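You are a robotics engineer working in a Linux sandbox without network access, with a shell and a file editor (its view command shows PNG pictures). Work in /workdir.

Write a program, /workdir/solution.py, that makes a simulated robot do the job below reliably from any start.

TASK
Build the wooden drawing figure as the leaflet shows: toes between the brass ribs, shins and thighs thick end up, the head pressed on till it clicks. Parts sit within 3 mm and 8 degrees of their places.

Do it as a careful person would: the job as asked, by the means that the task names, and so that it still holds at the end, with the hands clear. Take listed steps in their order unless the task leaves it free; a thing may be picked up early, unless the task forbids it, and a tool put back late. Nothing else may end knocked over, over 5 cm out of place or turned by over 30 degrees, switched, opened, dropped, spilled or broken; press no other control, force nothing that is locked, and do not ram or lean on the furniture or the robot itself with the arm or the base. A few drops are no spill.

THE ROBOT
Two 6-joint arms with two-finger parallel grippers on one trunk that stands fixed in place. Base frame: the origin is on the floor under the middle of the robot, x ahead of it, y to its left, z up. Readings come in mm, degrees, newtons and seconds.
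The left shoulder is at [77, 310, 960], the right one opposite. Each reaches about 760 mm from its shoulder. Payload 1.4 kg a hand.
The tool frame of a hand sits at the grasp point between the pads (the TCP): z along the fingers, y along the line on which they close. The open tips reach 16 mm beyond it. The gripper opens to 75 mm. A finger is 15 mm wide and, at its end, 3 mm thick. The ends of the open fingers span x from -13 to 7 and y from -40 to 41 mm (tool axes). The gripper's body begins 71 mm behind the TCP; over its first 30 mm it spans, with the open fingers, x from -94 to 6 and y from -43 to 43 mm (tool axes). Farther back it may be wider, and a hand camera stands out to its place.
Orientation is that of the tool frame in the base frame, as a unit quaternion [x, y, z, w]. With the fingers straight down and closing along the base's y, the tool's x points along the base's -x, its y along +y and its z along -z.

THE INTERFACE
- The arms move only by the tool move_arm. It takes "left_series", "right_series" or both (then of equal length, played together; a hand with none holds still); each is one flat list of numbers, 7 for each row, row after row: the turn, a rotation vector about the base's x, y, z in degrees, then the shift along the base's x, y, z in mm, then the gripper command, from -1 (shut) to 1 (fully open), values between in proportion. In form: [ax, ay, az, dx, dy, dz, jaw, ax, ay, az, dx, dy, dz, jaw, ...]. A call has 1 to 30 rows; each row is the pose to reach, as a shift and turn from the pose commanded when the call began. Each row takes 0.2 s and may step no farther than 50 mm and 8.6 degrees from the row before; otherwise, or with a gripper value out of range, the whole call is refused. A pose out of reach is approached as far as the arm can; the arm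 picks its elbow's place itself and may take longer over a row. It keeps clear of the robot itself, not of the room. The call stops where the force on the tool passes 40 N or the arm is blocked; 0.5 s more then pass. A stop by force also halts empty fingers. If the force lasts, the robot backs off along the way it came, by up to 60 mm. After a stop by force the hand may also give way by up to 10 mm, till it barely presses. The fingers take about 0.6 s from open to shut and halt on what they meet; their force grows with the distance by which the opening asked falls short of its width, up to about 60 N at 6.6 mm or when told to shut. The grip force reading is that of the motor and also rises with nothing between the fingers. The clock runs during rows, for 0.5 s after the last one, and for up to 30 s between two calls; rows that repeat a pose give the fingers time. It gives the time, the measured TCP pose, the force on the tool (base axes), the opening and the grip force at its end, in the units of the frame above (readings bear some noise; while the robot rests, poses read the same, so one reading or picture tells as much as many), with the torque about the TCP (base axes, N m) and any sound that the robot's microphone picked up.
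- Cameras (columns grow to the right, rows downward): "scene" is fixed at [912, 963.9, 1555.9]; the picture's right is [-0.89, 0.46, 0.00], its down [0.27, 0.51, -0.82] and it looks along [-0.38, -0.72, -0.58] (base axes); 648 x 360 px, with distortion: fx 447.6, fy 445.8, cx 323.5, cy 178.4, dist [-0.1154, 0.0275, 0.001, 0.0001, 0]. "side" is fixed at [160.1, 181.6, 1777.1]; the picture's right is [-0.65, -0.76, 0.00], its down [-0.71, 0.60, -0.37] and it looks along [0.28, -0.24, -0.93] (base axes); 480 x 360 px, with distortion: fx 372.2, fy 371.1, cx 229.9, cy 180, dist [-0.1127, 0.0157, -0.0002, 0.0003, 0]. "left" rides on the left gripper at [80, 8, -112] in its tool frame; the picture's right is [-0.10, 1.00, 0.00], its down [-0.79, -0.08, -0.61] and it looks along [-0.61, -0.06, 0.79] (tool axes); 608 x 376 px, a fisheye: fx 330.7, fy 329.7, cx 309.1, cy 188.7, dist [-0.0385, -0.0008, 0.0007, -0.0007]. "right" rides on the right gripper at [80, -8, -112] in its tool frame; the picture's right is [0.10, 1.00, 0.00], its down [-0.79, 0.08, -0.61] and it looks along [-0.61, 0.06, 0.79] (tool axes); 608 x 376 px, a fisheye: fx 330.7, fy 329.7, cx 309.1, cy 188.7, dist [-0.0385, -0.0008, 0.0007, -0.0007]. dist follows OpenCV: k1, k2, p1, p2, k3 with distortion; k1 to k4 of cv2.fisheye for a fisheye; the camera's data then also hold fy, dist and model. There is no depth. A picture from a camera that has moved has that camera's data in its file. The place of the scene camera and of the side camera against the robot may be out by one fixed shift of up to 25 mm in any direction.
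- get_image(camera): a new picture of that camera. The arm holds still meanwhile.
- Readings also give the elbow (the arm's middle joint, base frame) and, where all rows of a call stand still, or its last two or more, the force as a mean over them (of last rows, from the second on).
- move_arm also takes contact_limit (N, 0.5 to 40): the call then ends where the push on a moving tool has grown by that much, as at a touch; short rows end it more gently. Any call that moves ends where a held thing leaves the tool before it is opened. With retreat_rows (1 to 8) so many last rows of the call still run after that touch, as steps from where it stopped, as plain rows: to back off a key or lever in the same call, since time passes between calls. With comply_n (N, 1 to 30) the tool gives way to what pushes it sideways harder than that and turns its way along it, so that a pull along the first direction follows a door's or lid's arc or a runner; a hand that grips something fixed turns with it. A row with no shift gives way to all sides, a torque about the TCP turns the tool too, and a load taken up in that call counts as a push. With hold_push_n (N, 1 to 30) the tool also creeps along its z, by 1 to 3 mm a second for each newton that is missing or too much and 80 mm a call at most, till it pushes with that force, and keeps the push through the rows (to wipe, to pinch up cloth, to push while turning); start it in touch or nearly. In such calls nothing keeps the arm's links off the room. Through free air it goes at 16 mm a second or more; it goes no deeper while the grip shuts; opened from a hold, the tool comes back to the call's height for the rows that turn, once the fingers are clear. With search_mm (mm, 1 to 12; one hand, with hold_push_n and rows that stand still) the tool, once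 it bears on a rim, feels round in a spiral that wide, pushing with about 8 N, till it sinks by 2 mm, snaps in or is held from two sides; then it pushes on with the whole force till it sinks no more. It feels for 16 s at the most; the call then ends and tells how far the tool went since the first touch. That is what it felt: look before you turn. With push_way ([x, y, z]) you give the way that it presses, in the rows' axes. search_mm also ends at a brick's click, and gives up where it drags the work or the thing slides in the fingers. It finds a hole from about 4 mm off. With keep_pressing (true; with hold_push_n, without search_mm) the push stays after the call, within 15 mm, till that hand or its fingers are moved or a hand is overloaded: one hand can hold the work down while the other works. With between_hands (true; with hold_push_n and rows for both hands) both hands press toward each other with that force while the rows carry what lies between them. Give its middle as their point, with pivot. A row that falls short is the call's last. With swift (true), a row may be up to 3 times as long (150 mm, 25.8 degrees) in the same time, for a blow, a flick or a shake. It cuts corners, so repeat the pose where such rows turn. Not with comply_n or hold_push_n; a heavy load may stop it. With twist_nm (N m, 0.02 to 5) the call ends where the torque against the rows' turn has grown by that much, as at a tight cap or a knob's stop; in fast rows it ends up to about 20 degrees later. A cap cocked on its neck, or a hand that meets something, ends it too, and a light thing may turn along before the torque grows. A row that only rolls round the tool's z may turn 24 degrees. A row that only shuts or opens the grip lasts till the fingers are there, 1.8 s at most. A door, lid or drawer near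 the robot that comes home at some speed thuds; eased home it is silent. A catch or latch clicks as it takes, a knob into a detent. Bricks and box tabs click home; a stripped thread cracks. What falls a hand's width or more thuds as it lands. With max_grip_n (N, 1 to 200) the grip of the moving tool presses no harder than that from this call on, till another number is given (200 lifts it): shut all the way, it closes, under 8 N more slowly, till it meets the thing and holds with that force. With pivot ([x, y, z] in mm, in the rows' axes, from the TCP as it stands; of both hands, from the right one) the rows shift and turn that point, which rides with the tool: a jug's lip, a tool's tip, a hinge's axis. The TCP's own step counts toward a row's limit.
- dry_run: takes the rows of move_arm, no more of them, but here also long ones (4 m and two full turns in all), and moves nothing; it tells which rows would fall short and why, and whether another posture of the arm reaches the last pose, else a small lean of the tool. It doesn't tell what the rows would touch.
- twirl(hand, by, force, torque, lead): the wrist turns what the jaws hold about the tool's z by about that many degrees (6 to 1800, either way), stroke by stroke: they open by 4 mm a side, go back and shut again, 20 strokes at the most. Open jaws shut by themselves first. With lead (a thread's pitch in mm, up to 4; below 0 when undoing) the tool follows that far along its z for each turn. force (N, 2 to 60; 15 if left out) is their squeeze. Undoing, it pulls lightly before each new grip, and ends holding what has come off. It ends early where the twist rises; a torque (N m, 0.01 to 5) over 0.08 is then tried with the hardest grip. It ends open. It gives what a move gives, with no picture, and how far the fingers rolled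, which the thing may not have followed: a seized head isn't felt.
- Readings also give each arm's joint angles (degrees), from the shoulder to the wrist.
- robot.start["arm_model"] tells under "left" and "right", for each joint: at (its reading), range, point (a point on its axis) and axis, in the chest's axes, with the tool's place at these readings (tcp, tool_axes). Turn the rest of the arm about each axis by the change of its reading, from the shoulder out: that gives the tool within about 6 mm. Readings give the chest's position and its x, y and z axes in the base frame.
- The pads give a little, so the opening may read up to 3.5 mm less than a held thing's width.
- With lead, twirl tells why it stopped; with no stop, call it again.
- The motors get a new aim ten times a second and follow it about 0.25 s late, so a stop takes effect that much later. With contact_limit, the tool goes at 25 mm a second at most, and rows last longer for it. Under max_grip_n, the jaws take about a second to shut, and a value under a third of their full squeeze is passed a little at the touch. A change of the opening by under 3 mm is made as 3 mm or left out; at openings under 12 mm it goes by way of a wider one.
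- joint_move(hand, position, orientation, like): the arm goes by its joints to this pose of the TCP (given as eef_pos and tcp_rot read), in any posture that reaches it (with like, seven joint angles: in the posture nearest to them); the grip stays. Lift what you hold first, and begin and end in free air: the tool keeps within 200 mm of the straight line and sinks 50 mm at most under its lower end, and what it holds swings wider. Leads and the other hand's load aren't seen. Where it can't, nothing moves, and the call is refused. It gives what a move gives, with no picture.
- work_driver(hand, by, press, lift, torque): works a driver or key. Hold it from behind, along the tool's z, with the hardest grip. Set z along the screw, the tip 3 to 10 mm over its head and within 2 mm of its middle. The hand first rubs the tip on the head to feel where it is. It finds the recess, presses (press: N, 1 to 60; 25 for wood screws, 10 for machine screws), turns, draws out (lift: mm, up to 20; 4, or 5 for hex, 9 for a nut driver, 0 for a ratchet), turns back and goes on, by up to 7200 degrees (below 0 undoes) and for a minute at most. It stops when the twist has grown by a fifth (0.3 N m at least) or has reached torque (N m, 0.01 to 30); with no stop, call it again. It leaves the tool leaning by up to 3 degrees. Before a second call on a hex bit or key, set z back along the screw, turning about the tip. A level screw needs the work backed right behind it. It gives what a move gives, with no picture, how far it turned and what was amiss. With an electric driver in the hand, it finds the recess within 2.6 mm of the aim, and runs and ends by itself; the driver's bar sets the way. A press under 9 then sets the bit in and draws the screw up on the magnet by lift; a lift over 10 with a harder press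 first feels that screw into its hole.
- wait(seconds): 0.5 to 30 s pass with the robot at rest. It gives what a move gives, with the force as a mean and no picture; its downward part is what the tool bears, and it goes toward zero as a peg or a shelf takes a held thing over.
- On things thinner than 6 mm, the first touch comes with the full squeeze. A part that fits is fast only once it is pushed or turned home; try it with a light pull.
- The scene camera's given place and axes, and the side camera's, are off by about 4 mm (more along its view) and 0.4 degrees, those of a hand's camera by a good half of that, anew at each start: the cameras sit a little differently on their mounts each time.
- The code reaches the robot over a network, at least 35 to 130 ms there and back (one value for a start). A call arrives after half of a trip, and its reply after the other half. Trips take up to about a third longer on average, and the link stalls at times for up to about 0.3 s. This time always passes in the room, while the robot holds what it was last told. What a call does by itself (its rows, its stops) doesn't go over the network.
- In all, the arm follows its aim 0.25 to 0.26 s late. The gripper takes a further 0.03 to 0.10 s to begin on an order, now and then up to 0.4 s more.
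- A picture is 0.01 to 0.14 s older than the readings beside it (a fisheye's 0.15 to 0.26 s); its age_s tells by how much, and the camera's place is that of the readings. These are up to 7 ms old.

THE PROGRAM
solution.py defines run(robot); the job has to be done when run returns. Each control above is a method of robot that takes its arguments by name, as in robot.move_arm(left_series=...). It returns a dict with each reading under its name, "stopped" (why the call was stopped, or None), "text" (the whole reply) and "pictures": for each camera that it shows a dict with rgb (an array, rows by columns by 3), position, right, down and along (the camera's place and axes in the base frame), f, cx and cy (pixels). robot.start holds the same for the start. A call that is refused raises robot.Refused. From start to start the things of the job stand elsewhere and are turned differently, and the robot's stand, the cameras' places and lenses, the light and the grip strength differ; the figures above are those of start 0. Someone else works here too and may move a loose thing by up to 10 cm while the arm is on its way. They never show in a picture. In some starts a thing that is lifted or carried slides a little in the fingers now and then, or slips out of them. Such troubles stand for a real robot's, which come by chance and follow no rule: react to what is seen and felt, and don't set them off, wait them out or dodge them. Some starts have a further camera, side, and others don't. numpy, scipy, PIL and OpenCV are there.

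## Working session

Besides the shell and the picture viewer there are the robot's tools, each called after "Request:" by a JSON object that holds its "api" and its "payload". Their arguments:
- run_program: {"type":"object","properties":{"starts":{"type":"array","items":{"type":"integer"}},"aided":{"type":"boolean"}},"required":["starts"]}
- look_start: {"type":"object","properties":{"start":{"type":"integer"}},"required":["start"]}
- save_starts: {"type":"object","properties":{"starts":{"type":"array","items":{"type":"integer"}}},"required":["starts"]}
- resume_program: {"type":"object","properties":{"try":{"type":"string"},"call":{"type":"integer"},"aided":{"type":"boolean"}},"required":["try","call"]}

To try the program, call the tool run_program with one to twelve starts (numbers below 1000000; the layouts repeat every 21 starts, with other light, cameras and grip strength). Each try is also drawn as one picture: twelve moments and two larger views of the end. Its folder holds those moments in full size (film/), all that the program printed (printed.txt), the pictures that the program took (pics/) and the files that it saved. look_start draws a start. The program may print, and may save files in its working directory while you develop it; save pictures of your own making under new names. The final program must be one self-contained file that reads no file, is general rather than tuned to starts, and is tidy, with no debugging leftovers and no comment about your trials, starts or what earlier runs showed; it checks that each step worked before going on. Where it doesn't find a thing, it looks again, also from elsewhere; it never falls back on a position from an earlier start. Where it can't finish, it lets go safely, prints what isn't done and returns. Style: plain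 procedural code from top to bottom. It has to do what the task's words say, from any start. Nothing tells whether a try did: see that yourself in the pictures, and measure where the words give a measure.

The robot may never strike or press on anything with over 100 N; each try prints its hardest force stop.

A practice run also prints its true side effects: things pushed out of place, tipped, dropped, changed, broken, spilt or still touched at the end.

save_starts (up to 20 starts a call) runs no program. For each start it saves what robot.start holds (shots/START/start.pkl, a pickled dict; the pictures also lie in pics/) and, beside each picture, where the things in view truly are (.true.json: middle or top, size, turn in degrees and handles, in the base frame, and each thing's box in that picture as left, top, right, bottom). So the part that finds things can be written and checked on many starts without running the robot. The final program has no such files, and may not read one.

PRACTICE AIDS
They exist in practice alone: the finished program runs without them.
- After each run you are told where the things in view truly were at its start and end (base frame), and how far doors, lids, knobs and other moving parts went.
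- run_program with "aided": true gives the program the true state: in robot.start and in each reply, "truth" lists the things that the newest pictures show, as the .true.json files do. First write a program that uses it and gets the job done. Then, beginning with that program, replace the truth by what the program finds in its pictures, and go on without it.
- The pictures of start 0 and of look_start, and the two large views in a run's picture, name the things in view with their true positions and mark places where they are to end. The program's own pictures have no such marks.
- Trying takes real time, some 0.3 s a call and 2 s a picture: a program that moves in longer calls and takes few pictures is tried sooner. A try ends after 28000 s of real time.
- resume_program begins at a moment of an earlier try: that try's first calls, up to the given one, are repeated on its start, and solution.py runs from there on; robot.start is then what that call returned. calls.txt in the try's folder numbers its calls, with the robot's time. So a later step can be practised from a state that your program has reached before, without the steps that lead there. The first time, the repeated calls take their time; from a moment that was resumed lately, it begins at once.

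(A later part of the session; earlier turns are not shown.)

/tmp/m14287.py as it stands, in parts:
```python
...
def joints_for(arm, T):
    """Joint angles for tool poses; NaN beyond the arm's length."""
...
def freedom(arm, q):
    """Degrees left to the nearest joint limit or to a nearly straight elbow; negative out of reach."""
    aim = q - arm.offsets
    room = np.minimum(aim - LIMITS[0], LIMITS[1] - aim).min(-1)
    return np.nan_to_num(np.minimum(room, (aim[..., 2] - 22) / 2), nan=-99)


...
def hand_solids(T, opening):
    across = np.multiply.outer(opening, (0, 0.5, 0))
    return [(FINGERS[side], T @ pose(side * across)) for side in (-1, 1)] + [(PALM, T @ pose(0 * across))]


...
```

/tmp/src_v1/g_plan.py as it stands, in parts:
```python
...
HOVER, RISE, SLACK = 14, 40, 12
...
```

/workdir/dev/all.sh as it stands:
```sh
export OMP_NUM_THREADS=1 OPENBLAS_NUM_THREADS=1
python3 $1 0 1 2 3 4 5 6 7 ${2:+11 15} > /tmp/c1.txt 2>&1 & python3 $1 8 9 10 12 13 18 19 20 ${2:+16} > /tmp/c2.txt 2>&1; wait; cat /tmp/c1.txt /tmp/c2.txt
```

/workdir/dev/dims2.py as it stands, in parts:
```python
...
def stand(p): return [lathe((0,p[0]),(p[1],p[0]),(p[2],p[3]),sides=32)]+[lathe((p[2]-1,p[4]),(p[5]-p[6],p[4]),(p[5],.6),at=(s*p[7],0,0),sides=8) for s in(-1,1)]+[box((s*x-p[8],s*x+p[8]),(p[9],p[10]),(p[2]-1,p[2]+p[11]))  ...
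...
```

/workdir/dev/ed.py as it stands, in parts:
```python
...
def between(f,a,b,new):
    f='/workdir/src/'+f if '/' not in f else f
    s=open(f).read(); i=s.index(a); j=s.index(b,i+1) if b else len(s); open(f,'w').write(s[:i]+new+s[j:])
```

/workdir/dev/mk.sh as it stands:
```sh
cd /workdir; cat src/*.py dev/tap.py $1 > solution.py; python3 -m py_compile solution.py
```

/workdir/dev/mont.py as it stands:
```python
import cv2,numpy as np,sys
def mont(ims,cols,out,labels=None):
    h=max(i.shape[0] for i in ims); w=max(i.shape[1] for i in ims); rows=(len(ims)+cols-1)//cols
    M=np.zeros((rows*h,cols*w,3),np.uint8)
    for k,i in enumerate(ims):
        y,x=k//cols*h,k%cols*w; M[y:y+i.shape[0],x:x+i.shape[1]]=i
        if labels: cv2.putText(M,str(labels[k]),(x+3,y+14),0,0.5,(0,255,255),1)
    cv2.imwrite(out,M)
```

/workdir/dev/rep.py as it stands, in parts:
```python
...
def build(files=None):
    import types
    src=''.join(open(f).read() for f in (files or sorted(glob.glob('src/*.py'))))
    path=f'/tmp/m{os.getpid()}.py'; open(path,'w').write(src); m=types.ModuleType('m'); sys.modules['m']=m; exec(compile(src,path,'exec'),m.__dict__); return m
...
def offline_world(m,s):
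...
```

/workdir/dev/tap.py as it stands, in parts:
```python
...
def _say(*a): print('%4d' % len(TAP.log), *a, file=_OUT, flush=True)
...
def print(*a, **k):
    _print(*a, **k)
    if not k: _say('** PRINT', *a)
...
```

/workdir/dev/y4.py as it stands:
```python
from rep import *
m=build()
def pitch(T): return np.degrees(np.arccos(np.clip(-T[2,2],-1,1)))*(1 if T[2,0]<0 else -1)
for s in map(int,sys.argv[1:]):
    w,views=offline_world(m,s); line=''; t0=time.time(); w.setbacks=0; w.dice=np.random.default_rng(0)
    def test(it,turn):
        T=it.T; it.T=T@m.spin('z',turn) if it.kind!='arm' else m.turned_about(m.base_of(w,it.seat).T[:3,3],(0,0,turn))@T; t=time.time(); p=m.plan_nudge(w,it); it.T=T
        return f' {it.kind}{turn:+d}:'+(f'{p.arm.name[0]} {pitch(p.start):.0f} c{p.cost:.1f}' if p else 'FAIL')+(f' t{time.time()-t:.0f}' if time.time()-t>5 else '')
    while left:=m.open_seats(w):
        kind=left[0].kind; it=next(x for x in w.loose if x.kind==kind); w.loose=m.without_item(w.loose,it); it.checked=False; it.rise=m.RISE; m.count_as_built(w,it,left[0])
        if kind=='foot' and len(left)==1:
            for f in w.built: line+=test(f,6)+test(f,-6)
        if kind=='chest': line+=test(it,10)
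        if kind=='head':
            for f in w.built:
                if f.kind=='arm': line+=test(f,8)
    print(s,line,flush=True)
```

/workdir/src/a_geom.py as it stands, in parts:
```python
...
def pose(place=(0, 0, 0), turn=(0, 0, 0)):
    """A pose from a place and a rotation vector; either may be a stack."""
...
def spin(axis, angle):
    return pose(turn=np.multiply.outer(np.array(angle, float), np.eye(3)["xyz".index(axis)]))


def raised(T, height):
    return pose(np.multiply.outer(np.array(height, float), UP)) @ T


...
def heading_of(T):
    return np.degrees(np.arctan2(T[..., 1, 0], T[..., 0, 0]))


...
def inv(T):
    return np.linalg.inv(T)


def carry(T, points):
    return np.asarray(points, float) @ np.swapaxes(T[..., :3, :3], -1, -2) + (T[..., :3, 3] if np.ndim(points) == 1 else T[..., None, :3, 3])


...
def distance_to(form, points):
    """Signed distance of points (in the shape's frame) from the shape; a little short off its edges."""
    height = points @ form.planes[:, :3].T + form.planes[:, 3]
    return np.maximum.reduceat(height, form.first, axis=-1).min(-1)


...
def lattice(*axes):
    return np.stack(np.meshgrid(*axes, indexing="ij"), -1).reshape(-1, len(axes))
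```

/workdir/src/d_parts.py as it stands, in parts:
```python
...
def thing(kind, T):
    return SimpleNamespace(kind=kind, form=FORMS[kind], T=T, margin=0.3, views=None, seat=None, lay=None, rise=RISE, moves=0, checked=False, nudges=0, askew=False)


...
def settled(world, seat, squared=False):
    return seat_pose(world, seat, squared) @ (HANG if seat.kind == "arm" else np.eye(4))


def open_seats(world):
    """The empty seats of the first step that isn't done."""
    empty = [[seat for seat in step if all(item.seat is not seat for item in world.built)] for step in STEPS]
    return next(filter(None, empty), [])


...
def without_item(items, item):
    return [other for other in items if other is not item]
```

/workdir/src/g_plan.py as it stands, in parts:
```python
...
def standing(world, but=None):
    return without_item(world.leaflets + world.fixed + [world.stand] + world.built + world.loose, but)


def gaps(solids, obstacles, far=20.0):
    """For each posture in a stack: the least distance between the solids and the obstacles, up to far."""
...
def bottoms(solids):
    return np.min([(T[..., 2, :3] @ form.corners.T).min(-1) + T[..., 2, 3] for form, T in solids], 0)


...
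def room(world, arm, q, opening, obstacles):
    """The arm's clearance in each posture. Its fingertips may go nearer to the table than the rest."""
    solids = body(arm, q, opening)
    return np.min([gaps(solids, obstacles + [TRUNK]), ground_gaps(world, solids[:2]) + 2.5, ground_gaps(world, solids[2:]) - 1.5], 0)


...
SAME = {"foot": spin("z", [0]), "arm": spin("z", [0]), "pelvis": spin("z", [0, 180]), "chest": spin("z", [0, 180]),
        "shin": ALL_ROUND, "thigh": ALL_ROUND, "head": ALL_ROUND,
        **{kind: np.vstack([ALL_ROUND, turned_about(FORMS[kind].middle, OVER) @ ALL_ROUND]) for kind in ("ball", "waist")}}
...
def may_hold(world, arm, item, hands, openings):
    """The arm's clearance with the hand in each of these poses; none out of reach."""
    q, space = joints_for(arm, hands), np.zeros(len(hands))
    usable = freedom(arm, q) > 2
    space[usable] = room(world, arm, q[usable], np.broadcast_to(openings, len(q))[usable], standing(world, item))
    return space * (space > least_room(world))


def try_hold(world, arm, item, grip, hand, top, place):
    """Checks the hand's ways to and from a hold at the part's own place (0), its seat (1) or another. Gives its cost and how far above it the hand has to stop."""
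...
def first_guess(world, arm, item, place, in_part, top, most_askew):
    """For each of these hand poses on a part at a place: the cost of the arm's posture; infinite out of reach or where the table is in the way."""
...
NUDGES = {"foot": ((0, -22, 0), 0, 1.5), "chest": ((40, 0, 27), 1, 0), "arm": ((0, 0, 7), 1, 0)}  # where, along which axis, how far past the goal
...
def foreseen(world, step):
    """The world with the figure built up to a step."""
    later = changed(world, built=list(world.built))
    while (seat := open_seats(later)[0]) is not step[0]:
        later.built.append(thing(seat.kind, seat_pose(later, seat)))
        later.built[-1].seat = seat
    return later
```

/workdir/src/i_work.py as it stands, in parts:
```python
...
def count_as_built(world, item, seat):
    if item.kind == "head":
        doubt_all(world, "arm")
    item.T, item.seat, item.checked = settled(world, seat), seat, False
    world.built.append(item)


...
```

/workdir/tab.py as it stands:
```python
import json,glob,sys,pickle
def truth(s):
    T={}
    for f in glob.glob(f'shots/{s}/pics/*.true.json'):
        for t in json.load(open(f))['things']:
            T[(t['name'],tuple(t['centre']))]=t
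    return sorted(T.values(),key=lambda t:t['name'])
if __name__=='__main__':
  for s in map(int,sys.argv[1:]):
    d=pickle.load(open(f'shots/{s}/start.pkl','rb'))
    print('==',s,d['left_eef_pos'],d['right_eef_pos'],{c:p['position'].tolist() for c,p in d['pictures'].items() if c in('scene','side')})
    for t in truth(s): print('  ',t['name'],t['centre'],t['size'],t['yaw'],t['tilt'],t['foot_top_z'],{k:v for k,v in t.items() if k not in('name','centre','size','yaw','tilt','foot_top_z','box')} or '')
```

```bash
cd /workdir; cat dev/ed.py; cat dev/tr.sh; cat dev/plan1.py; time sh dev/all.sh dev/y4.py
```

```text
def sub(f,a,b,n=1):
    f='/workdir/src/'+f if '/' not in f else f
    s=open(f).read(); assert s.count(a)>=1,(f,a); open(f,'w').write(s.replace(a,b) if n==0 else s.replace(a,b,n))
def between(f,a,b,new):
    f='/workdir/src/'+f if '/' not in f else f
    s=open(f).read(); i=s.index(a); j=s.index(b,i+1) if b else len(s); open(f,'w').write(s[:i]+new+s[j:])
# tr.sh run first last [g] : compact trace; g shows the glides
f=$(ls -d /workdir/runs/$1)/trace.txt
grep -v '^ *\(File\|try:\|~\|\^\)' $f | awk -v a=${2:-0} -v b=${3:-99999} '{n=$1+0; if ($1 ~ /^[0-9]+$/) k=n; if (k>=a && k<=b) print}' | sed -e 's/np.float64//; s/array//g; s/  */ /g; s/\[ /[/g; s/ *\]/]/g' | cut -c1-165 | awk -v g=$4 '/glide to z/{sub(/^ */,""); if(g)s=s" | "int($5)" "$7" "$8" "$9; next} {if(s)print "    "s; s=""; print} END{if(s)print s}'
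from rep import *
m=build()
def pitch(T): return np.degrees(np.arccos(np.clip(-T[2,2],-1,1)))*(1 if T[2,0]<0 else -1)
def show(kind,p,d,t): return f' {kind}'+(f'{"+"*d}:{p.arm.name[0]} {pitch(p.start):.0f}'+(f'>{pitch(p.end):.0f}' if abs(pitch(p.end)-pitch(p.start))>5 else '')+(f' f{p.stop:.0f}' if p.stop else '')+(f' c{p.cost:.0f}' if p.cost>3 else '')+(f' w{p.grip.width:.0f}' if kind in('foot','pelvis','chest','arm') else '') if p else ':FAIL')+(f' t{time.time()-t:.0f}' if time.time()-t>8 else '')+' |'
for s in map(int,sys.argv[1:]):
    w,views=offline_world(m,s); line=''; t0=time.time(); w.setbacks=0; w.dice=np.random.default_rng(0)
    for it in w.loose: it.rise=m.RISE; it.lay=None; it.seat=None
    while left:=m.open_seats(w):
        kind=left[0].kind
        if kind=='pelvis':
            for step in m.STEPS[6:8]+m.STEPS[9:]:
                it=next(x for x in w.loose if x.kind==step[0].kind); later=m.foreseen(w,step); t=time.time()
                for _ in range(3):
                    if m.plan_move(later,it,step[0],0): break
                    for d in (1,2):
                        if p:=m.plan_move(w,it,step[0],d,later): break
                    line+=' AHEAD'+show(it.kind,p,d,t)
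                    if not p: break
                    it.T=p.end@m.inv(p.grip.T)
        its=[x for x in w.loose if x.kind==kind]; t=time.time()
        for d in range(3):
            for it in its:
                p=m.best_plan(w,it,left,d); P=[(p,p.seat or left[0])] if p else []
                if P: break
            if P: break
        p,seat=min(P,key=lambda e:e[0].cost) if P else (None,left[0])
        if not p: pickle.dump((w.loose,w.built,w.vacated,it),open(f'/tmp/fail{s}{kind}.pkl','wb'))
        if not p or d or p.cost>4.5 or time.time()-t>12 or kind in ('foot','arm'): line+=show(kind,p,d,t)
        w.loose=[x for x in w.loose if x is not it]; w.vacated.append(it.T[:3,3]); w.built.append(m.thing(kind,m.seat_pose(w,seat))); w.built[-1].seat=seat
    print(s,line,'%.0fs'%(time.time()-t0),flush=True)
0  foot+6:FAIL foot-6:r -30 c1.3 foot+6:r 60 c0.2 foot-6:FAIL chest+10:r 60 c0.2 arm+8:r 64 c0.2 arm+8:l 75 c0.3
1  foot+6:FAIL foot-6:l -39 c0.8 foot+6:r 60 c0.2 foot-6:FAIL chest+10:r 69 c0.2 arm+8:r 73 c0.2 arm+8:l 75 c0.3
2  foot+6:FAIL foot-6:FAIL foot+6:r 60 c0.2 foot-6:FAIL chest+10:r 69 c0.2 arm+8:r 73 c0.2 arm+8:l 84 c0.3
3  foot+6:FAIL foot-6:r 51 c0.2 foot+6:r 51 c0.4 foot-6:FAIL chest+10:l 69 c0.2 arm+8:l 75 c0.3 arm+8:l 73 c0.2
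4  foot+6:FAIL foot-6:l 60 c0.4 foot+6:l 60 c0.2 foot-6:FAIL chest+10:r 69 c0.2 arm+8:r 55 c0.2 arm+8:r 66 c0.2
5  foot+6:FAIL foot-6:l 51 c0.2 foot+6:r 51 c0.2 foot-6:FAIL chest+10:r 78 c0.2 arm+8:r 64 c0.4 arm+8:l 82 c0.2
6  foot+6:FAIL foot-6:r -39 c0.3 foot+6:r 51 c0.2 foot-6:FAIL chest+10:l 78 c0.2 arm+8:r 33 c0.4 arm+8:l 82 c0.2
7  foot+6:FAIL foot-6:l 51 c0.2 foot+6:r 51 c0.2 foot-6:FAIL chest+10:l 78 c0.2 arm+8:FAIL arm+8:l 82 c0.2
8  foot+6:FAIL foot-6:r 51 c0.2 foot+6:r -39 c0.5 foot-6:FAIL chest+10:r 60 c0.2 arm+8:l 84 c0.3 arm+8:r 55 c0.2
9  foot+6:FAIL foot-6:l 51 c0.2 foot+6:r 51 c0.2 foot-6:FAIL chest+10:r 78 c0.2 arm+8:r 33 c0.5 arm+8:l 82 c0.2
10  foot+6:FAIL foot-6:r -39 c0.7 foot+6:r -39 c0.9 foot-6:FAIL chest+10:r 78 c0.2 arm+8:r 75 c0.2 arm+8:r 64 c0.3
12  foot+6:FAIL foot-6:r -39 c0.4 foot+6:r -30 c0.6 foot-6:FAIL chest+10:r 78 c0.2 arm+8:r 75 c0.2 arm+8:r 64 c0.2
13  foot+6:FAIL foot-6:l 51 c0.9 foot+6:l 60 c0.2 foot-6:FAIL chest+10:l 78 c0.2 arm+8:r 73 c0.3 arm+8:l 81 c0.3
18  foot+6:FAIL foot-6:l -30 c0.5 foot+6:FAIL foot-6:FAIL chest+10:l 69 c0.2 arm+8:l 76 c0.3 arm+8:r 82 c0.3
19  foot+6:FAIL foot-6:l 51 c0.2 foot+6:r 51 c0.5 foot-6:FAIL chest+10:l 78 c0.2 arm+8:l 75 c0.2 arm+8:l 55 c0.2
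20  foot+6:FAIL foot-6:l -30 c0.4 foot+6:l 60 c0.2 foot-6:FAIL chest+10:l 69 c0.2 arm+8:r 64 c0.3 arm+8:l 72 c0.2
real	0m31.714s
user	1m0.212s
sys	0m0.512s
```

```bash
cd /workdir; cat > /tmp/e3.py <<'EOF'
import sys; sys.path.insert(0,'/workdir/dev')
from ed import *
between('g_plan.py','NUDGES = {','def foreseen(','''NUDGES = {"foot": ([(0, -22, 0), (0, -27, 0)], 0), "chest": ([(40, 0, 27)], 1), "arm": ([(0, 0, 7)], 1)}  # where, and along which axis
TIPS = (spin("z", np.arange(0, 360, 15))[:, None] @ spin("y", np.arange(84, 256, 9)) @ pose((0, 0, -13))).reshape(-1, 4, 4)


def plan_nudge(world, item):
    """The best way to push a seated part straight with the nearly shut fingertips, which stay above the ribs; or None."""
    (spots, axis), best, shifts = NUDGES[item.kind], SimpleNamespace(cost=np.inf), np.arange(0, 30, 0.5)
    for arm, same, spot in product(world.arms, SAME[item.kind], spots):
        tips = raised(pose(spot) @ TIPS, np.maximum(5.2 - bottoms(hand_solids(pose(spot) @ TIPS, 1)[:2]), 0))
        goal = thing(item.kind, settled(world, item.seat, True) @ same)
        off = (carry(item.T @ same, spot) - carry(goal.T, spot)) @ goal.T[:3, axis]
        out, costs = np.sign(off) * goal.T[:3, axis], first_guess(world, arm, item, goal.T, tips[:, None], RISE, 1)[:, 0]
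        for k in np.argsort(costs):
            if costs[k] < best.cost:
                hands = pose(np.outer(shifts, out)) @ goal.T @ tips[k]
                touch = (gaps(hand_solids(hands, 1), [goal], 1.0) > 0).argmax()
                start, end = pose(np.outer((abs(off) + 3.5, -1.5 * (item.kind == "foot")), out)) @ hands[touch]
                grip = SimpleNamespace(T=inv(item.T) @ start, width=1 - SLACK)
                at_tips = distance_to(goal.form, carry(inv(goal.T) @ hands[touch], (0, 0, 12))) < 7.5
                if at_tips and may_hold(world, arm, item, end[None], 1)[0] and gaps(hand_solids(start[None], 1), [item])[0] > 2.5:
                    if (cost := costs[k] + try_hold(world, arm, item, grip, start, RISE, 2)[0]) < best.cost:
                        best = SimpleNamespace(arm=arm, item=item, grip=grip, start=start, end=end, cost=cost)
    return best if best.cost < np.inf else None


''')
EOF
python3 /tmp/e3.py; time sh dev/all.sh dev/y4.py
```

```text
0  foot+6:l 51 c0.9 foot-6:l 51 c1.0 foot+6:l 51 c0.2 foot-6:l 51 c1.0 chest+10:l 78 c0.2 arm+8:r 64 c0.2 arm+8:l 75 c0.3
1  foot+6:l 51 c0.9 foot-6:l 51 c0.9 foot+6:l 51 c0.2 foot-6:l 51 c1.0 chest+10:r 69 c0.2 arm+8:r 73 c0.2 arm+8:l 75 c0.3
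2  foot+6:l 51 c1.2 foot-6:l 51 c1.0 foot+6:l 51 c0.3 foot-6:l 51 c1.1 chest+10:r 69 c0.2 arm+8:r 73 c0.2 arm+8:l 84 c0.3
3  foot+6:r 51 c0.8 foot-6:r 51 c0.3 foot+6:r 51 c0.5 foot-6:r 51 c0.8 chest+10:l 69 c0.2 arm+8:l 75 c0.3 arm+8:l 73 c0.2
4  foot+6:r 51 c0.8 foot-6:l 51 c0.5 foot+6:r 51 c0.3 foot-6:r 51 c0.9 chest+10:l 78 c0.2 arm+8:r 55 c0.2 arm+8:r 66 c0.2
5  foot+6:r 51 c0.8 foot-6:l 51 c0.5 foot+6:r 51 c0.2 foot-6:r 51 c0.8 chest+10:r 78 c0.2 arm+8:r 54 c0.4 arm+8:l 82 c0.2
6  foot+6:r 51 c0.9 foot-6:r 51 c0.4 foot+6:r -21 c0.3 foot-6:r 51 c0.9 chest+10:l 78 c0.2 arm+8:r 33 c0.4 arm+8:l 73 c0.2
7  foot+6:r 51 c0.8 foot-6:l 51 c0.5 foot+6:r 51 c0.3 foot-6:r 51 c0.8 chest+10:l 78 c0.2 arm+8:FAIL arm+8:l 82 c0.2
8  foot+6:r 51 c0.9 foot-6:r -12 c0.4 foot+6:r -30 c0.7 foot-6:r 51 c0.8 chest+10:r 51 c0.2 arm+8:l 84 c0.3 arm+8:r 55 c0.2
9  foot+6:r 51 c0.8 foot-6:r 51 c0.3 foot+6:r -21 c0.3 foot-6:r 51 c0.8 chest+10:r 78 c0.2 arm+8:r 54 c0.4 arm+8:l 82 c0.2
10  foot+6:FAIL foot-6:r -21 c0.8 foot+6:r -39 c1.1 foot-6:FAIL chest+10:r 78 c0.2 arm+8:r 75 c0.2 arm+8:r 64 c0.3
12  foot+6:FAIL foot-6:l -39 c0.8 foot+6:r -39 c0.7 foot-6:FAIL chest+10:r 78 c0.2 arm+8:r 75 c0.2 arm+8:r 64 c0.2
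13  foot+6:l 51 c0.8 foot-6:l 51 c0.9 foot+6:l 51 c0.2 foot-6:l 51 c1.0 chest+10:l 78 c0.2 arm+8:r 64 c0.4 arm+8:l 81 c0.3
18  foot+6:FAIL foot-6:l -21 c0.5 foot+6:l -30 c1.1 foot-6:FAIL chest+10:l 69 c0.2 arm+8:l 76 c0.3 arm+8:r 91 c0.4
19  foot+6:r 51 c0.9 foot-6:r 51 c0.3 foot+6:r 60 c0.5 foot-6:r 51 c0.8 chest+10:l 78 c0.2 arm+8:l 75 c0.2 arm+8:l 55 c0.2
20  foot+6:l 51 c0.8 foot-6:r 60 c0.4 foot+6:r 51 c0.2 foot-6:r 51 c0.8 chest+10:l 69 c0.2 arm+8:r 64 c0.3 arm+8:l 72 c0.2
real	0m59.999s
user	1m53.451s
sys	0m0.459s
```

```bash
cd /workdir; cat > dev/y5.py <<'EOF'
from rep import *
m=build()
def pitch(T): return np.degrees(np.arccos(np.clip(-T[2,2],-1,1)))*(1 if T[2,0]<0 else -1)
for s in map(int,sys.argv[1:]):
    w,views=offline_world(m,s); w.setbacks=0; w.dice=np.random.default_rng(0)
    for _ in range(2):
        left=m.open_seats(w); it=next(x for x in w.loose if x.kind=='foot'); w.loose=m.without_item(w.loose,it); it.checked=False; it.rise=m.RISE; m.count_as_built(w,it,left[0])
    print(s,w.stand.T[:3,3],m.heading_of(w.stand.T))
    item=w.built[0]; goal=m.thing('foot',item.T); item.T=item.T@m.spin('z',6); shifts=np.arange(0,30,0.5)
    H,P,R=m.lattice(np.arange(0,360,15),np.arange(84,256,9),(-40,-20,0,20,40)).T
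    TIPS=m.spin('z',H)@m.spin('y',P)@m.spin('z',R)@m.pose((0,0,-13))
    for spot,floor in (((0,-27,0),5.2),((0,-34,0),2)):
      for arm in w.arms:
        tips=m.raised(m.pose(spot)@TIPS,np.maximum(floor-m.bottoms(m.hand_solids(m.pose(spot)@TIPS,1)[:2]),0))
        off=(m.carry(item.T,spot)-m.carry(goal.T,spot))@goal.T[:3,0]; out=np.sign(off)*goal.T[:3,0]; costs=m.first_guess(w,arm,item,goal.T,tips[:,None],m.RISE,1)[:,0]
        res=[]
        for k in np.flatnonzero(np.isfinite(costs)):
            hands=m.pose(np.outer(shifts,out))@goal.T@tips[k]; touch=(m.gaps(m.hand_solids(hands,1),[goal],1.0)>0).argmax()
            start,end=m.pose(np.outer((abs(off)+3.5,-1.5),out))@hands[touch]
            if m.distance_to(goal.form,m.carry(m.inv(goal.T)@hands[touch],(0,0,12)))>7.5: continue
            q=m.joints_for(arm,np.array([start,end,m.raised(start,20),m.raised(start,40)]))
            if (m.freedom(arm,q)<2).any(): continue
            r=m.room(w,arm,q,np.ones(4),m.standing(w,item))
            res.append((r.min(),H[k],180-P[k],R[k],costs[k],*r))
        print(spot,arm.name,np.isfinite(costs).sum()); print(np.array(sorted(res,reverse=True)[:4]))
EOF
OMP_NUM_THREADS=1 python3 dev/y5.py 10 > /tmp/a.txt & OMP_NUM_THREADS=1 python3 dev/y5.py 12 18 > /tmp/b.txt; wait; cat /tmp/a.txt /tmp/b.txt
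```

```text
10 [511.92 -61.25 721.29] 86.085720751253
(0, -27, 0) left 110
[[ -1.07 180.    60.   -20.     1.4   -1.07  -1.07   3.8    4.27]
 [ -1.35  15.   -30.    40.     1.7   -1.35  -0.26   4.73   4.87]
 [ -4.83  30.   -30.    40.     3.46  -1.56  -4.83  -0.73  -0.75]
 [ -5.29 105.   -39.   -20.     1.14  -4.84  -3.71  -5.29  -5.08]]
(0, -27, 0) right 400
[[  2.65  15.    51.    20.     1.78   3.22   2.65   2.79   3.12]
 [  2.37   0.    60.    20.     0.89   2.48   2.44   2.46   2.37]
 [ -0.13 165.   -39.   -20.     1.02  -0.13   0.15   9.08   9.43]
 [ -0.83  15.    60.   -20.     2.46   0.23   2.33  -0.83   3.38]]
(0, -34, 0) left 28
[[-12.81 180.    60.     0.     0.62  -5.91 -12.81  -6.26  -0.69]
 [-14.26 180.    51.     0.     1.95 -14.21 -14.26 -14.08 -12.19]
 [-15.63 210.    33.     0.     2.61 -14.91 -15.4  -15.63 -14.67]
 [-15.78 255.    60.     0.     0.24 -15.43 -15.68 -15.78 -15.19]]
(0, -34, 0) right 205
[[ -3.43 270.    15.     0.     0.72  -3.43  -2.62  -0.81  -0.03]
 [ -3.9  180.   -39.     0.     0.62  -3.9    0.43  10.98  17.74]
 [ -4.16 285.    15.    20.     0.75  -2.52  -4.16  -2.55  -0.61]
 [ -5.11 300.    15.    40.     0.86  -5.09  -4.22  -5.11  -0.61]]
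12 [467.34 -33.09 720.49] 84.2936283948607
(0, -27, 0) left 244
[[ -0.19   0.   -39.    40.     1.3   -0.19   1.54  11.9   12.  ]
 [ -0.36   0.   -30.    40.     1.32   0.5   -0.36   6.14  10.69]
 [ -0.9  345.   -30.     0.     1.69  -0.9    0.82  12.15  12.16]
 [ -0.95 345.   -30.   -20.     2.71  -0.95  -0.29   5.68   5.34]]
(0, -27, 0) right 486
[[  3.56 180.   -39.     0.     1.39   4.59   3.56  13.31  13.93]
 [  2.81  15.    51.    20.     0.91   3.34   2.81   2.84   3.15]
 [  1.82 195.   -39.   -40.     1.29   1.82   2.89  15.23  15.63]
 [  1.61 195.   -30.   -40.     1.16   1.61   3.11  13.52  14.66]]
(0, -34, 0) left 98
[[ -1.58 345.   -30.   -20.     2.51  -1.58  -1.47   5.06   5.13]
 [ -2.22   0.   -30.     0.     1.31  -2.22  -0.62   8.56   8.21]
 [ -3.27   0.   -39.     0.     1.32  -3.27  -2.4   13.79  13.81]
 [ -5.12  15.   -12.    40.     2.33  -3.99  -5.12  -2.56   1.77]]
(0, -34, 0) right 295
[[  1.74 180.   -39.     0.     1.31   2.14   1.74  16.44  17.87]
 [  0.63 210.   -12.     0.     0.78   1.4    0.63   3.15   3.38]
 [ -0.09 285.     6.    40.     0.91  -0.09   0.29   0.08   4.98]
 [ -0.93  15.    33.    20.     0.9   -0.83   0.59  -0.6   -0.93]]
18 [539.39 208.7  716.39] 78.32210277622727
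(0, -27, 0) left 375
[[  3.08 165.   -39.     0.     0.64   4.09   3.08  10.13  10.54]
 [  3.07 150.   -39.     0.     0.69   4.19   3.07   5.06   5.36]
 [  0.55 150.   -39.   -20.     0.77   0.92   0.55   5.68   5.67]
 [  0.32 165.   -39.    20.     1.16   0.32   0.32  11.84  11.45]]
(0, -27, 0) right 19
[[-12.55 345.    60.   -20.     1.09 -11.65  -5.61 -12.55  -8.21]
 [-12.92 345.    60.     0.     0.59 -11.91  -7.07 -12.92  -6.13]
 [-15.61 330.    60.   -20.     1.05 -15.61 -10.44 -15.53  -9.82]
 [-15.65 330.    60.     0.     0.48 -15.49  -9.62 -15.65  -9.7 ]]
(0, -34, 0) left 178
[[  1.26 165.   -30.     0.     0.73   2.38   1.26   9.39   9.09]
 [  1.05 150.   -39.     0.     0.71   1.89   1.05   6.93   6.38]
 [  0.59 165.   -39.     0.     0.82   1.55   0.59  13.21  12.78]
 [ -1.2  270.    15.     0.     0.64  -0.59  -1.2   -0.8   -0.16]]
(0, -34, 0) right 1
[]
```

```bash
cd /workdir; cat > /tmp/e3.py <<'EOF'
import sys; sys.path.insert(0,'/workdir/dev')
from ed import *
between('g_plan.py','NUDGES = {','def foreseen(','''NUDGES = {"foot": ((0, -26, 0), 0, 1.5), "chest": ((40, 0, 27), 1, 0), "arm": ((0, 0, 7), 1, 0)}  # where, along which axis, how far past the goal
TIPS = np.array([spin("z", heading) @ spin("y", pitch) @ spin("z", roll) @ pose((0, 0, -13))
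                 for heading, pitch, roll in lattice(np.arange(0, 360, 15), np.arange(84, 256, 9), (-20, 0, 20))])


def plan_nudge(world, item):
    """The best way to push a seated part straight with the nearly shut fingertips, which stay above the ribs; or None."""
    (spot, axis, past), best, shifts = NUDGES[item.kind], SimpleNamespace(cost=np.inf), np.arange(0, 30, 0.5)
    tips = raised(pose(spot) @ TIPS, np.maximum(5.2 - bottoms(hand_solids(pose(spot) @ TIPS, 1)[:2]), 0))
    for arm, same in product(world.arms, SAME[item.kind]):
        goal = thing(item.kind, settled(world, item.seat, True) @ same)
        out = goal.T[:3, axis] * np.sign((carry(item.T @ same, spot) - carry(goal.T, spot)) @ goal.T[:3, axis])
        costs = first_guess(world, arm, item, goal.T, tips[:, None], RISE, 1)[:, 0]
        for k in np.argsort(costs):
            if costs[k] < best.cost:
                hands = pose(np.outer(shifts, out)) @ goal.T @ tips[k]
                touch, start = [hands[(gaps(hand_solids(hands, 1), [part], 5.0) > gap).argmax()] for part, gap in ((goal, 0), (item, 3))]
                end, grip = pose(-past * out) @ touch, SimpleNamespace(T=inv(item.T) @ start, width=1 - SLACK)
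                if distance_to(goal.form, carry(inv(goal.T) @ touch, (0, 0, 12))) < 7.5 and may_hold(world, arm, item, end[None], 1)[0]:
                    if (cost := costs[k] + try_hold(world, arm, item, grip, start, RISE, 2)[0]) < best.cost:
                        best = SimpleNamespace(arm=arm, item=item, grip=grip, start=start, end=end, cost=cost)
    return best if best.cost < np.inf else None


''')
EOF
python3 /tmp/e3.py; time sh dev/all.sh dev/y4.py
```

```text
0  foot+6:l 51 c0.9 foot-6:r -30 c0.5 foot+6:l 60 c0.2 foot-6:l 51 c1.0 t5 chest+10:l 78 c0.2 arm+8:r 64 c0.2 arm+8:l 75 c0.3
1  foot+6:l 51 c0.9 foot-6:l 51 c0.8 foot+6:l 51 c0.2 foot-6:l 51 c1.0 t5 chest+10:r 69 c0.2 arm+8:r 73 c0.2 arm+8:l 75 c0.3
2  foot+6:l 51 c1.2 foot-6:r -30 c0.6 foot+6:l 60 c0.2 foot-6:l 51 c1.1 chest+10:r 69 c0.2 arm+8:r 73 c0.2 arm+8:l 84 c0.3
3  foot+6:r 51 c0.8 t6 foot-6:r 51 c0.2 foot+6:r 51 c0.5 foot-6:r 51 c0.8 chest+10:l 69 c0.2 arm+8:l 75 c0.3 arm+8:l 73 c0.2
4  foot+6:r 51 c0.8 t5 foot-6:l 51 c0.2 foot+6:r 51 c0.2 foot-6:r 51 c0.9 t6 chest+10:r 69 c0.2 t6 arm+8:r 55 c0.2 arm+8:r 66 c0.2
5  foot+6:r 51 c0.8 foot-6:l 51 c0.2 foot+6:r 51 c0.2 foot-6:r 51 c0.8 chest+10:r 78 c0.2 arm+8:r 54 c0.4 arm+8:l 82 c0.2
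6  foot+6:r 51 c0.9 t6 foot-6:r 51 c0.2 foot+6:r 51 c0.2 foot-6:r 51 c0.9 chest+10:l 78 c0.2 arm+8:r 33 c0.4 arm+8:l 82 c0.2
7  foot+6:r 51 c0.8 foot-6:l 51 c0.2 foot+6:r 51 c0.3 foot-6:r 51 c0.8 chest+10:l 78 c0.2 arm+8:r 63 c0.9 arm+8:l 82 c0.2
8  foot+6:r 51 c0.9 t5 foot-6:r 51 c0.2 foot+6:r 51 c0.7 foot-6:r 51 c0.9 chest+10:r 60 c0.2 arm+8:l 84 c0.3 arm+8:r 55 c0.2
9  foot+6:r 51 c0.8 foot-6:l 51 c0.2 foot+6:r 51 c0.2 foot-6:r 51 c0.8 chest+10:r 78 c0.2 arm+8:r 54 c0.4 arm+8:l 82 c0.2
10  foot+6:FAIL foot-6:r -39 c0.7 foot+6:l 51 c1.0 foot-6:r -39 c3.4 chest+10:r 78 c0.2 arm+8:r 75 c0.2 arm+8:r 64 c0.3
12  foot+6:r -39 c2.0 foot-6:r -39 c0.4 foot+6:r -39 c0.7 foot-6:l -39 c2.3 chest+10:r 78 c0.2 arm+8:r 75 c0.2 arm+8:r 64 c0.2
13  foot+6:l 51 c0.7 foot-6:l 51 c0.4 foot+6:r 51 c0.2 foot-6:l 51 c0.9 chest+10:l 78 c0.2 t5 arm+8:r 73 c0.3 arm+8:l 81 c0.3
18  foot+6:l -39 c2.6 foot-6:l -30 c0.6 foot+6:l -39 c0.9 foot-6:FAIL chest+10:l 69 c0.2 arm+8:l 76 c0.3 arm+8:r 91 c0.3
19  foot+6:r 51 c0.9 t6 foot-6:l 51 c0.2 foot+6:r 60 c0.2 foot-6:r 51 c0.9 chest+10:l 78 c0.2 arm+8:l 75 c0.2 arm+8:l 55 c0.2
20  foot+6:l 51 c0.8 foot-6:l 51 c0.2 foot+6:r 51 c0.2 foot-6:r 51 c0.9 chest+10:l 69 c0.2 t5 arm+8:r 64 c0.3 arm+8:l 72 c0.2
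real	1m53.500s
user	3m42.154s
sys	0m0.495s
```

```bash
cd /workdir; cat > dev/x4.py <<'EOF'
_nf = nearest_fit; _rng = np.random.default_rng()
def nearest_fit(item, T):
    if not hasattr(item, 'force'): item.force = _rng.choice([-6.5, 6.5]) * (item.kind in ('foot', 'chest'))
    if item.force: _say('   forced', item.force)
    return _nf(item, T @ spin('z', item.force))
EOF
sh dev/mk.sh dev/x4.py; cp -r src /tmp/src_v6
```

```text
(no output)
```

Request:
{"api": "run_program", "payload": {"starts": [2,8,12,13,15]}}

```text
start 2: the program ran to its end; ended at 2769 s after 1213 calls; force stops 0; side effects: none; picture: runs/036_start2/film.png
truly, at the start (base frame, mm): figure stand middle [517.0, -97.0, 817.0], turned 175.0 degrees; wooden foot middle [404.0, -133.0, 738.0], turned 150.0 degrees; wooden foot middle [606.0, 197.0, 747.0], turned 51.0 degrees; wooden shin middle [460.0, 85.0, 759.0], turned -90.0 degrees; wooden shin middle [528.0, 193.0, 759.0], turned 28.0 degrees; small joint ball middle [524.0, 307.0, 736.0], turned 97.0 degrees; small joint ball middle [565.0, 135.0, 745.0], turned -166.0 degrees; wooden thigh middle [600.0, 85.0, 766.0], turned -90.0 degrees; wooden thigh middle [460.0, 145.0, 766.0], turned -90.0 degrees; small joint ball middle [627.0, 271.0, 736.0], turned 25.0 degrees; small joint ball middle [368.0, 169.0, 736.0], turned -141.0 degrees; wooden pelvis middle [442.0, -200.0, 781.0], turned -2.0 degrees; large waist ball middle [336.0, -350.0, 738.0], turned 144.0 degrees; wooden chest middle [462.0, -320.0, 768.0], turned 101.0 degrees; wooden arm middle [536.0, -454.0, 811.0], turned -98.0 degrees; wooden arm middle [543.0, -399.0, 811.0], turned 82.0 degrees
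truly, at the end (base frame, mm): figure stand middle [517.0, -97.0, 817.0], turned 175.0 degrees; wooden foot middle [500.0, -81.0, 756.0], turned 176.0 degrees; wooden foot middle [536.0, -85.0, 756.0], turned 176.0 degrees; wooden shin middle [535.0, -98.0, 784.0], turned -46.0 degrees; wooden shin middle [499.0, -95.0, 784.0], turned 34.0 degrees; small joint ball middle [498.0, -95.0, 878.0], turned 57.0 degrees; small joint ball middle [499.0, -95.0, 811.0], turned 177.0 degrees; wooden thigh middle [535.0, -98.0, 845.0], turned -123.0 degrees; wooden thigh middle [498.0, -94.0, 845.0], turned -108.0 degrees; small joint ball middle [535.0, -98.0, 878.0], turned 8.0 degrees; small joint ball middle [534.0, -98.0, 811.0], turned 160.0 degrees; wooden pelvis middle [517.0, -96.0, 935.0], turned -5.0 degrees; large waist ball middle [517.0, -96.0, 920.0], turned -42.0 degrees; wooden chest middle [517.0, -96.0, 957.0], turned 175.0 degrees; wooden arm middle [565.0, -100.0, 916.0], turned -5.0 degrees; wooden arm middle [469.0, -91.0, 916.0], turned 175.0 degrees
Setback: the left arm can't reach
The figure is built.

start 8: the program ran to its end; ended at 2856 s after 1185 calls; force stops 0; side effects: none; picture: runs/036_start8/film.png
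truly, at the start (base frame, mm): figure stand middle [473.0, -105.0, 817.0], turned 0.0 degrees; wooden foot middle [387.0, 260.0, 742.0], turned -88.0 degrees; wooden foot middle [334.0, -132.0, 738.0], turned -10.0 degrees; wooden shin middle [408.0, 95.0, 759.0], turned -91.0 degrees; wooden shin middle [481.0, 214.0, 759.0], turned -91.0 degrees; small joint ball middle [318.0, 28.0, 736.0], turned 80.0 degrees; small joint ball middle [380.0, -165.0, 736.0], turned 21.0 degrees; wooden thigh middle [548.0, 92.0, 766.0], turned -91.0 degrees; wooden thigh middle [409.0, 155.0, 766.0], turned -91.0 degrees; small joint ball middle [403.0, -206.0, 736.0], turned 170.0 degrees; small joint ball middle [619.0, 145.0, 736.0], turned 179.0 degrees; wooden pelvis middle [335.0, -292.0, 781.0], turned -58.0 degrees; large waist ball middle [472.0, -303.0, 747.0], turned -145.0 degrees; wooden chest middle [341.0, -403.0, 746.0], turned 80.0 degrees; wooden arm middle [560.0, -431.0, 811.0], turned -94.0 degrees; wooden arm middle [564.0, -376.0, 811.0], turned 86.0 degrees
truly, at the end (base frame, mm): figure stand middle [473.0, -105.0, 817.0], turned 0.0 degrees; wooden foot middle [455.0, -119.0, 756.0], turned -1.0 degrees; wooden foot middle [491.0, -119.0, 756.0], turned -2.0 degrees; wooden shin middle [456.0, -106.0, 784.0], turned -64.0 degrees; wooden shin middle [491.0, -105.0, 784.0], turned 151.0 degrees; small joint ball middle [455.0, -106.0, 811.0], turned 23.0 degrees; small joint ball middle [492.0, -105.0, 878.0], turned -35.0 degrees; wooden thigh middle [455.0, -106.0, 845.0], turned -97.0 degrees; wooden thigh middle [491.0, -105.0, 845.0], turned -136.0 degrees; small joint ball middle [491.0, -105.0, 811.0], turned -155.0 degrees; small joint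 ball middle [455.0, -105.0, 878.0], turned 162.0 degrees; wooden pelvis middle [473.0, -105.0, 935.0], turned -2.0 degrees; large waist ball middle [472.0, -104.0, 920.0], turned -75.0 degrees; wooden chest middle [473.0, -105.0, 957.0], turned 179.0 degrees; wooden arm middle [521.0, -106.0, 916.0], turned -1.0 degrees; wooden arm middle [425.0, -104.0, 916.0], turned 179.0 degrees
The figure is built.

start 12: the program ran to its end; ended at 3603 s after 1571 calls; force stops 0; side effects: none; picture: runs/036_start12/film.png
truly, at the start (base frame, mm): figure stand middle [470.0, -29.0, 817.0], turned 85.0 degrees; wooden foot middle [529.0, 416.0, 738.0], turned -174.0 degrees; wooden foot middle [510.0, 217.0, 747.0], turned -2.0 degrees; wooden shin middle [460.0, 185.0, 759.0], turned -90.0 degrees; wooden shin middle [530.0, 305.0, 759.0], turned -90.0 degrees; small joint ball middle [407.0, 178.0, 739.0], turned -180.0 degrees; small joint ball middle [371.0, 22.0, 736.0], turned -56.0 degrees; wooden thigh middle [596.0, 169.0, 766.0], turned 44.0 degrees; wooden thigh middle [460.0, 245.0, 766.0], turned -90.0 degrees; small joint ball middle [388.0, 358.0, 736.0], turned 166.0 degrees; small joint ball middle [594.0, 50.0, 736.0], turned -125.0 degrees; wooden pelvis middle [372.0, -260.0, 739.0], turned -111.0 degrees; large waist ball middle [579.0, -198.0, 747.0], turned 50.0 degrees; wooden chest middle [483.0, -495.0, 759.0], turned 172.0 degrees; wooden arm middle [622.0, -331.0, 811.0], turned -90.0 degrees; wooden arm middle [622.0, -276.0, 811.0], turned 90.0 degrees
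truly, at the end (base frame, mm): figure stand middle [470.0, -29.0, 817.0], turned 85.0 degrees; wooden foot middle [482.0, -48.0, 756.0], turned 83.0 degrees; wooden foot middle [481.0, -21.0, 758.0], turned 44.0 degrees; wooden shin middle [471.0, -11.0, 786.0], turned -157.0 degrees; wooden shin middle [468.0, -47.0, 784.0], turned -67.0 degrees; small joint ball middle [469.0, -46.0, 878.0], turned -179.0 degrees; small joint ball middle [471.0, -11.0, 813.0], turned -39.0 degrees; wooden thigh middle [468.0, -47.0, 845.0], turned -39.0 degrees; wooden thigh middle [471.0, -11.0, 846.0], turned -165.0 degrees; small joint ball middle [469.0, -47.0, 811.0], turned -135.0 degrees; small joint ball middle [471.0, -11.0, 880.0], turned -135.0 degrees; wooden pelvis middle [470.0, -31.0, 936.0], turned 85.0 degrees; large waist ball middle [470.0, -32.0, 921.0], turned 73.0 degrees; wooden chest middle [469.0, -32.0, 958.0], turned -93.0 degrees; wooden arm middle [472.0, 18.0, 919.0], turned 87.0 degrees; wooden arm middle [466.0, -79.0, 914.0], turned -93.0 degrees
Setback: the right arm was stopped
Setback: the arm isn't gripped as planned
Setback: the arm isn't where it was
Not done: foot not in place.

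start 13: the program ran to its end; ended at 3297 s after 1468 calls; force stops 0; side effects: none; picture: runs/036_start13/film.png
truly, at the start (base frame, mm): figure stand middle [598.0, 48.0, 817.0], turned -98.0 degrees; wooden foot middle [466.0, 492.0, 738.0], turned 166.0 degrees; wooden foot middle [521.0, 322.0, 747.0], turned -67.0 degrees; wooden shin middle [469.0, 267.0, 759.0], turned -86.0 degrees; wooden shin middle [520.0, 407.0, 759.0], turned -32.0 degrees; small joint ball middle [404.0, 7.0, 736.0], turned -33.0 degrees; small joint ball middle [436.0, 251.0, 745.0], turned 50.0 degrees; wooden thigh middle [603.0, 294.0, 766.0], turned 28.0 degrees; wooden thigh middle [465.0, 327.0, 766.0], turned -86.0 degrees; small joint ball middle [386.0, 142.0, 736.0], turned 108.0 degrees; small joint ball middle [649.0, 191.0, 745.0], turned 29.0 degrees; wooden pelvis middle [475.0, 92.0, 781.0], turned 47.0 degrees; large waist ball middle [577.0, -316.0, 743.0], turned -24.0 degrees; wooden chest middle [469.0, -123.0, 768.0], turned -83.0 degrees; wooden arm middle [544.0, -237.0, 811.0], turned -94.0 degrees; wooden arm middle [547.0, -183.0, 811.0], turned 86.0 degrees
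truly, at the end (base frame, mm): figure stand middle [598.0, 48.0, 817.0], turned -97.0 degrees; wooden foot middle [587.0, 41.0, 758.0], turned -141.0 degrees; wooden foot middle [587.0, 69.0, 756.0], turned -98.0 degrees; wooden shin middle [601.0, 67.0, 784.0], turned -146.0 degrees; wooden shin middle [596.0, 30.0, 786.0], turned -21.0 degrees; small joint ball middle [596.0, 31.0, 813.0], turned -2.0 degrees; small joint ball middle [601.0, 66.0, 811.0], turned -18.0 degrees; wooden thigh middle [601.0, 66.0, 845.0], turned -9.0 degrees; wooden thigh middle [596.0, 31.0, 846.0], turned -56.0 degrees; small joint ball middle [600.0, 67.0, 878.0], turned 173.0 degrees; small joint ball middle [596.0, 30.0, 880.0], turned -3.0 degrees; wooden pelvis middle [600.0, 50.0, 936.0], turned 82.0 degrees; large waist ball middle [599.0, 49.0, 921.0], turned 99.0 degrees; wooden chest middle [601.0, 51.0, 958.0], turned -99.0 degrees; wooden arm middle [593.0, 2.0, 919.0], turned -99.0 degrees; wooden arm middle [607.0, 97.0, 915.0], turned 82.0 degrees
Setback: the left arm can't reach
Setback: the arm doesn't sit right
Not done: foot not in place.

start 15: the program ran to its end; ended at 3221 s after 1407 calls; force stops 0; side effects: none; picture: runs/036_start15/film.png
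truly, at the start (base frame, mm): figure stand middle [494.0, -53.0, 817.0], turned -176.0 degrees; wooden foot middle [373.0, -110.0, 738.0], turned 170.0 degrees; wooden foot middle [466.0, 324.0, 738.0], turned -44.0 degrees; wooden shin middle [460.0, 135.0, 759.0], turned -90.0 degrees; wooden shin middle [530.0, 255.0, 759.0], turned -90.0 degrees; small joint ball middle [516.0, 330.0, 736.0], turned -24.0 degrees; small joint ball middle [382.0, 62.0, 736.0], turned 138.0 degrees; wooden thigh middle [591.0, 126.0, 766.0], turned -137.0 degrees; wooden thigh middle [460.0, 195.0, 766.0], turned -90.0 degrees; small joint ball middle [624.0, 337.0, 736.0], turned -138.0 degrees; small joint ball middle [375.0, 287.0, 736.0], turned -36.0 degrees; wooden pelvis middle [450.0, -312.0, 790.0], turned 89.0 degrees; large waist ball middle [435.0, -182.0, 738.0], turned 56.0 degrees; wooden chest middle [618.0, -503.0, 759.0], turned 72.0 degrees; wooden arm middle [590.0, -383.0, 811.0], turned -90.0 degrees; wooden arm middle [590.0, -328.0, 811.0], turned 90.0 degrees
truly, at the end (base frame, mm): figure stand middle [494.0, -53.0, 817.0], turned -176.0 degrees; wooden foot middle [510.0, -38.0, 756.0], turned -175.0 degrees; wooden foot middle [475.0, -41.0, 756.0], turned -178.0 degrees; wooden shin middle [477.0, -54.0, 784.0], turned -98.0 degrees; wooden shin middle [512.0, -52.0, 784.0], turned 154.0 degrees; small joint ball middle [475.0, -54.0, 878.0], turned -69.0 degrees; small joint ball middle [477.0, -54.0, 811.0], turned 127.0 degrees; wooden thigh middle [512.0, -52.0, 845.0], turned -113.0 degrees; wooden thigh middle [476.0, -55.0, 845.0], turned -66.0 degrees; small joint ball middle [512.0, -52.0, 878.0], turned 153.0 degrees; small joint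 ball middle [512.0, -52.0, 811.0], turned -57.0 degrees; wooden pelvis middle [494.0, -52.0, 935.0], turned -176.0 degrees; large waist ball middle [495.0, -52.0, 920.0], turned 5.0 degrees; wooden chest middle [494.0, -52.0, 957.0], turned 3.0 degrees; wooden arm middle [542.0, -49.0, 916.0], turned 3.0 degrees; wooden arm middle [445.0, -56.0, 916.0], turned -174.0 degrees
Setback: the right arm finds no free way
Setback: the right arm can't reach
Setback: the right arm can't reach
Setback: the arm doesn't sit right
The figure is built.
```

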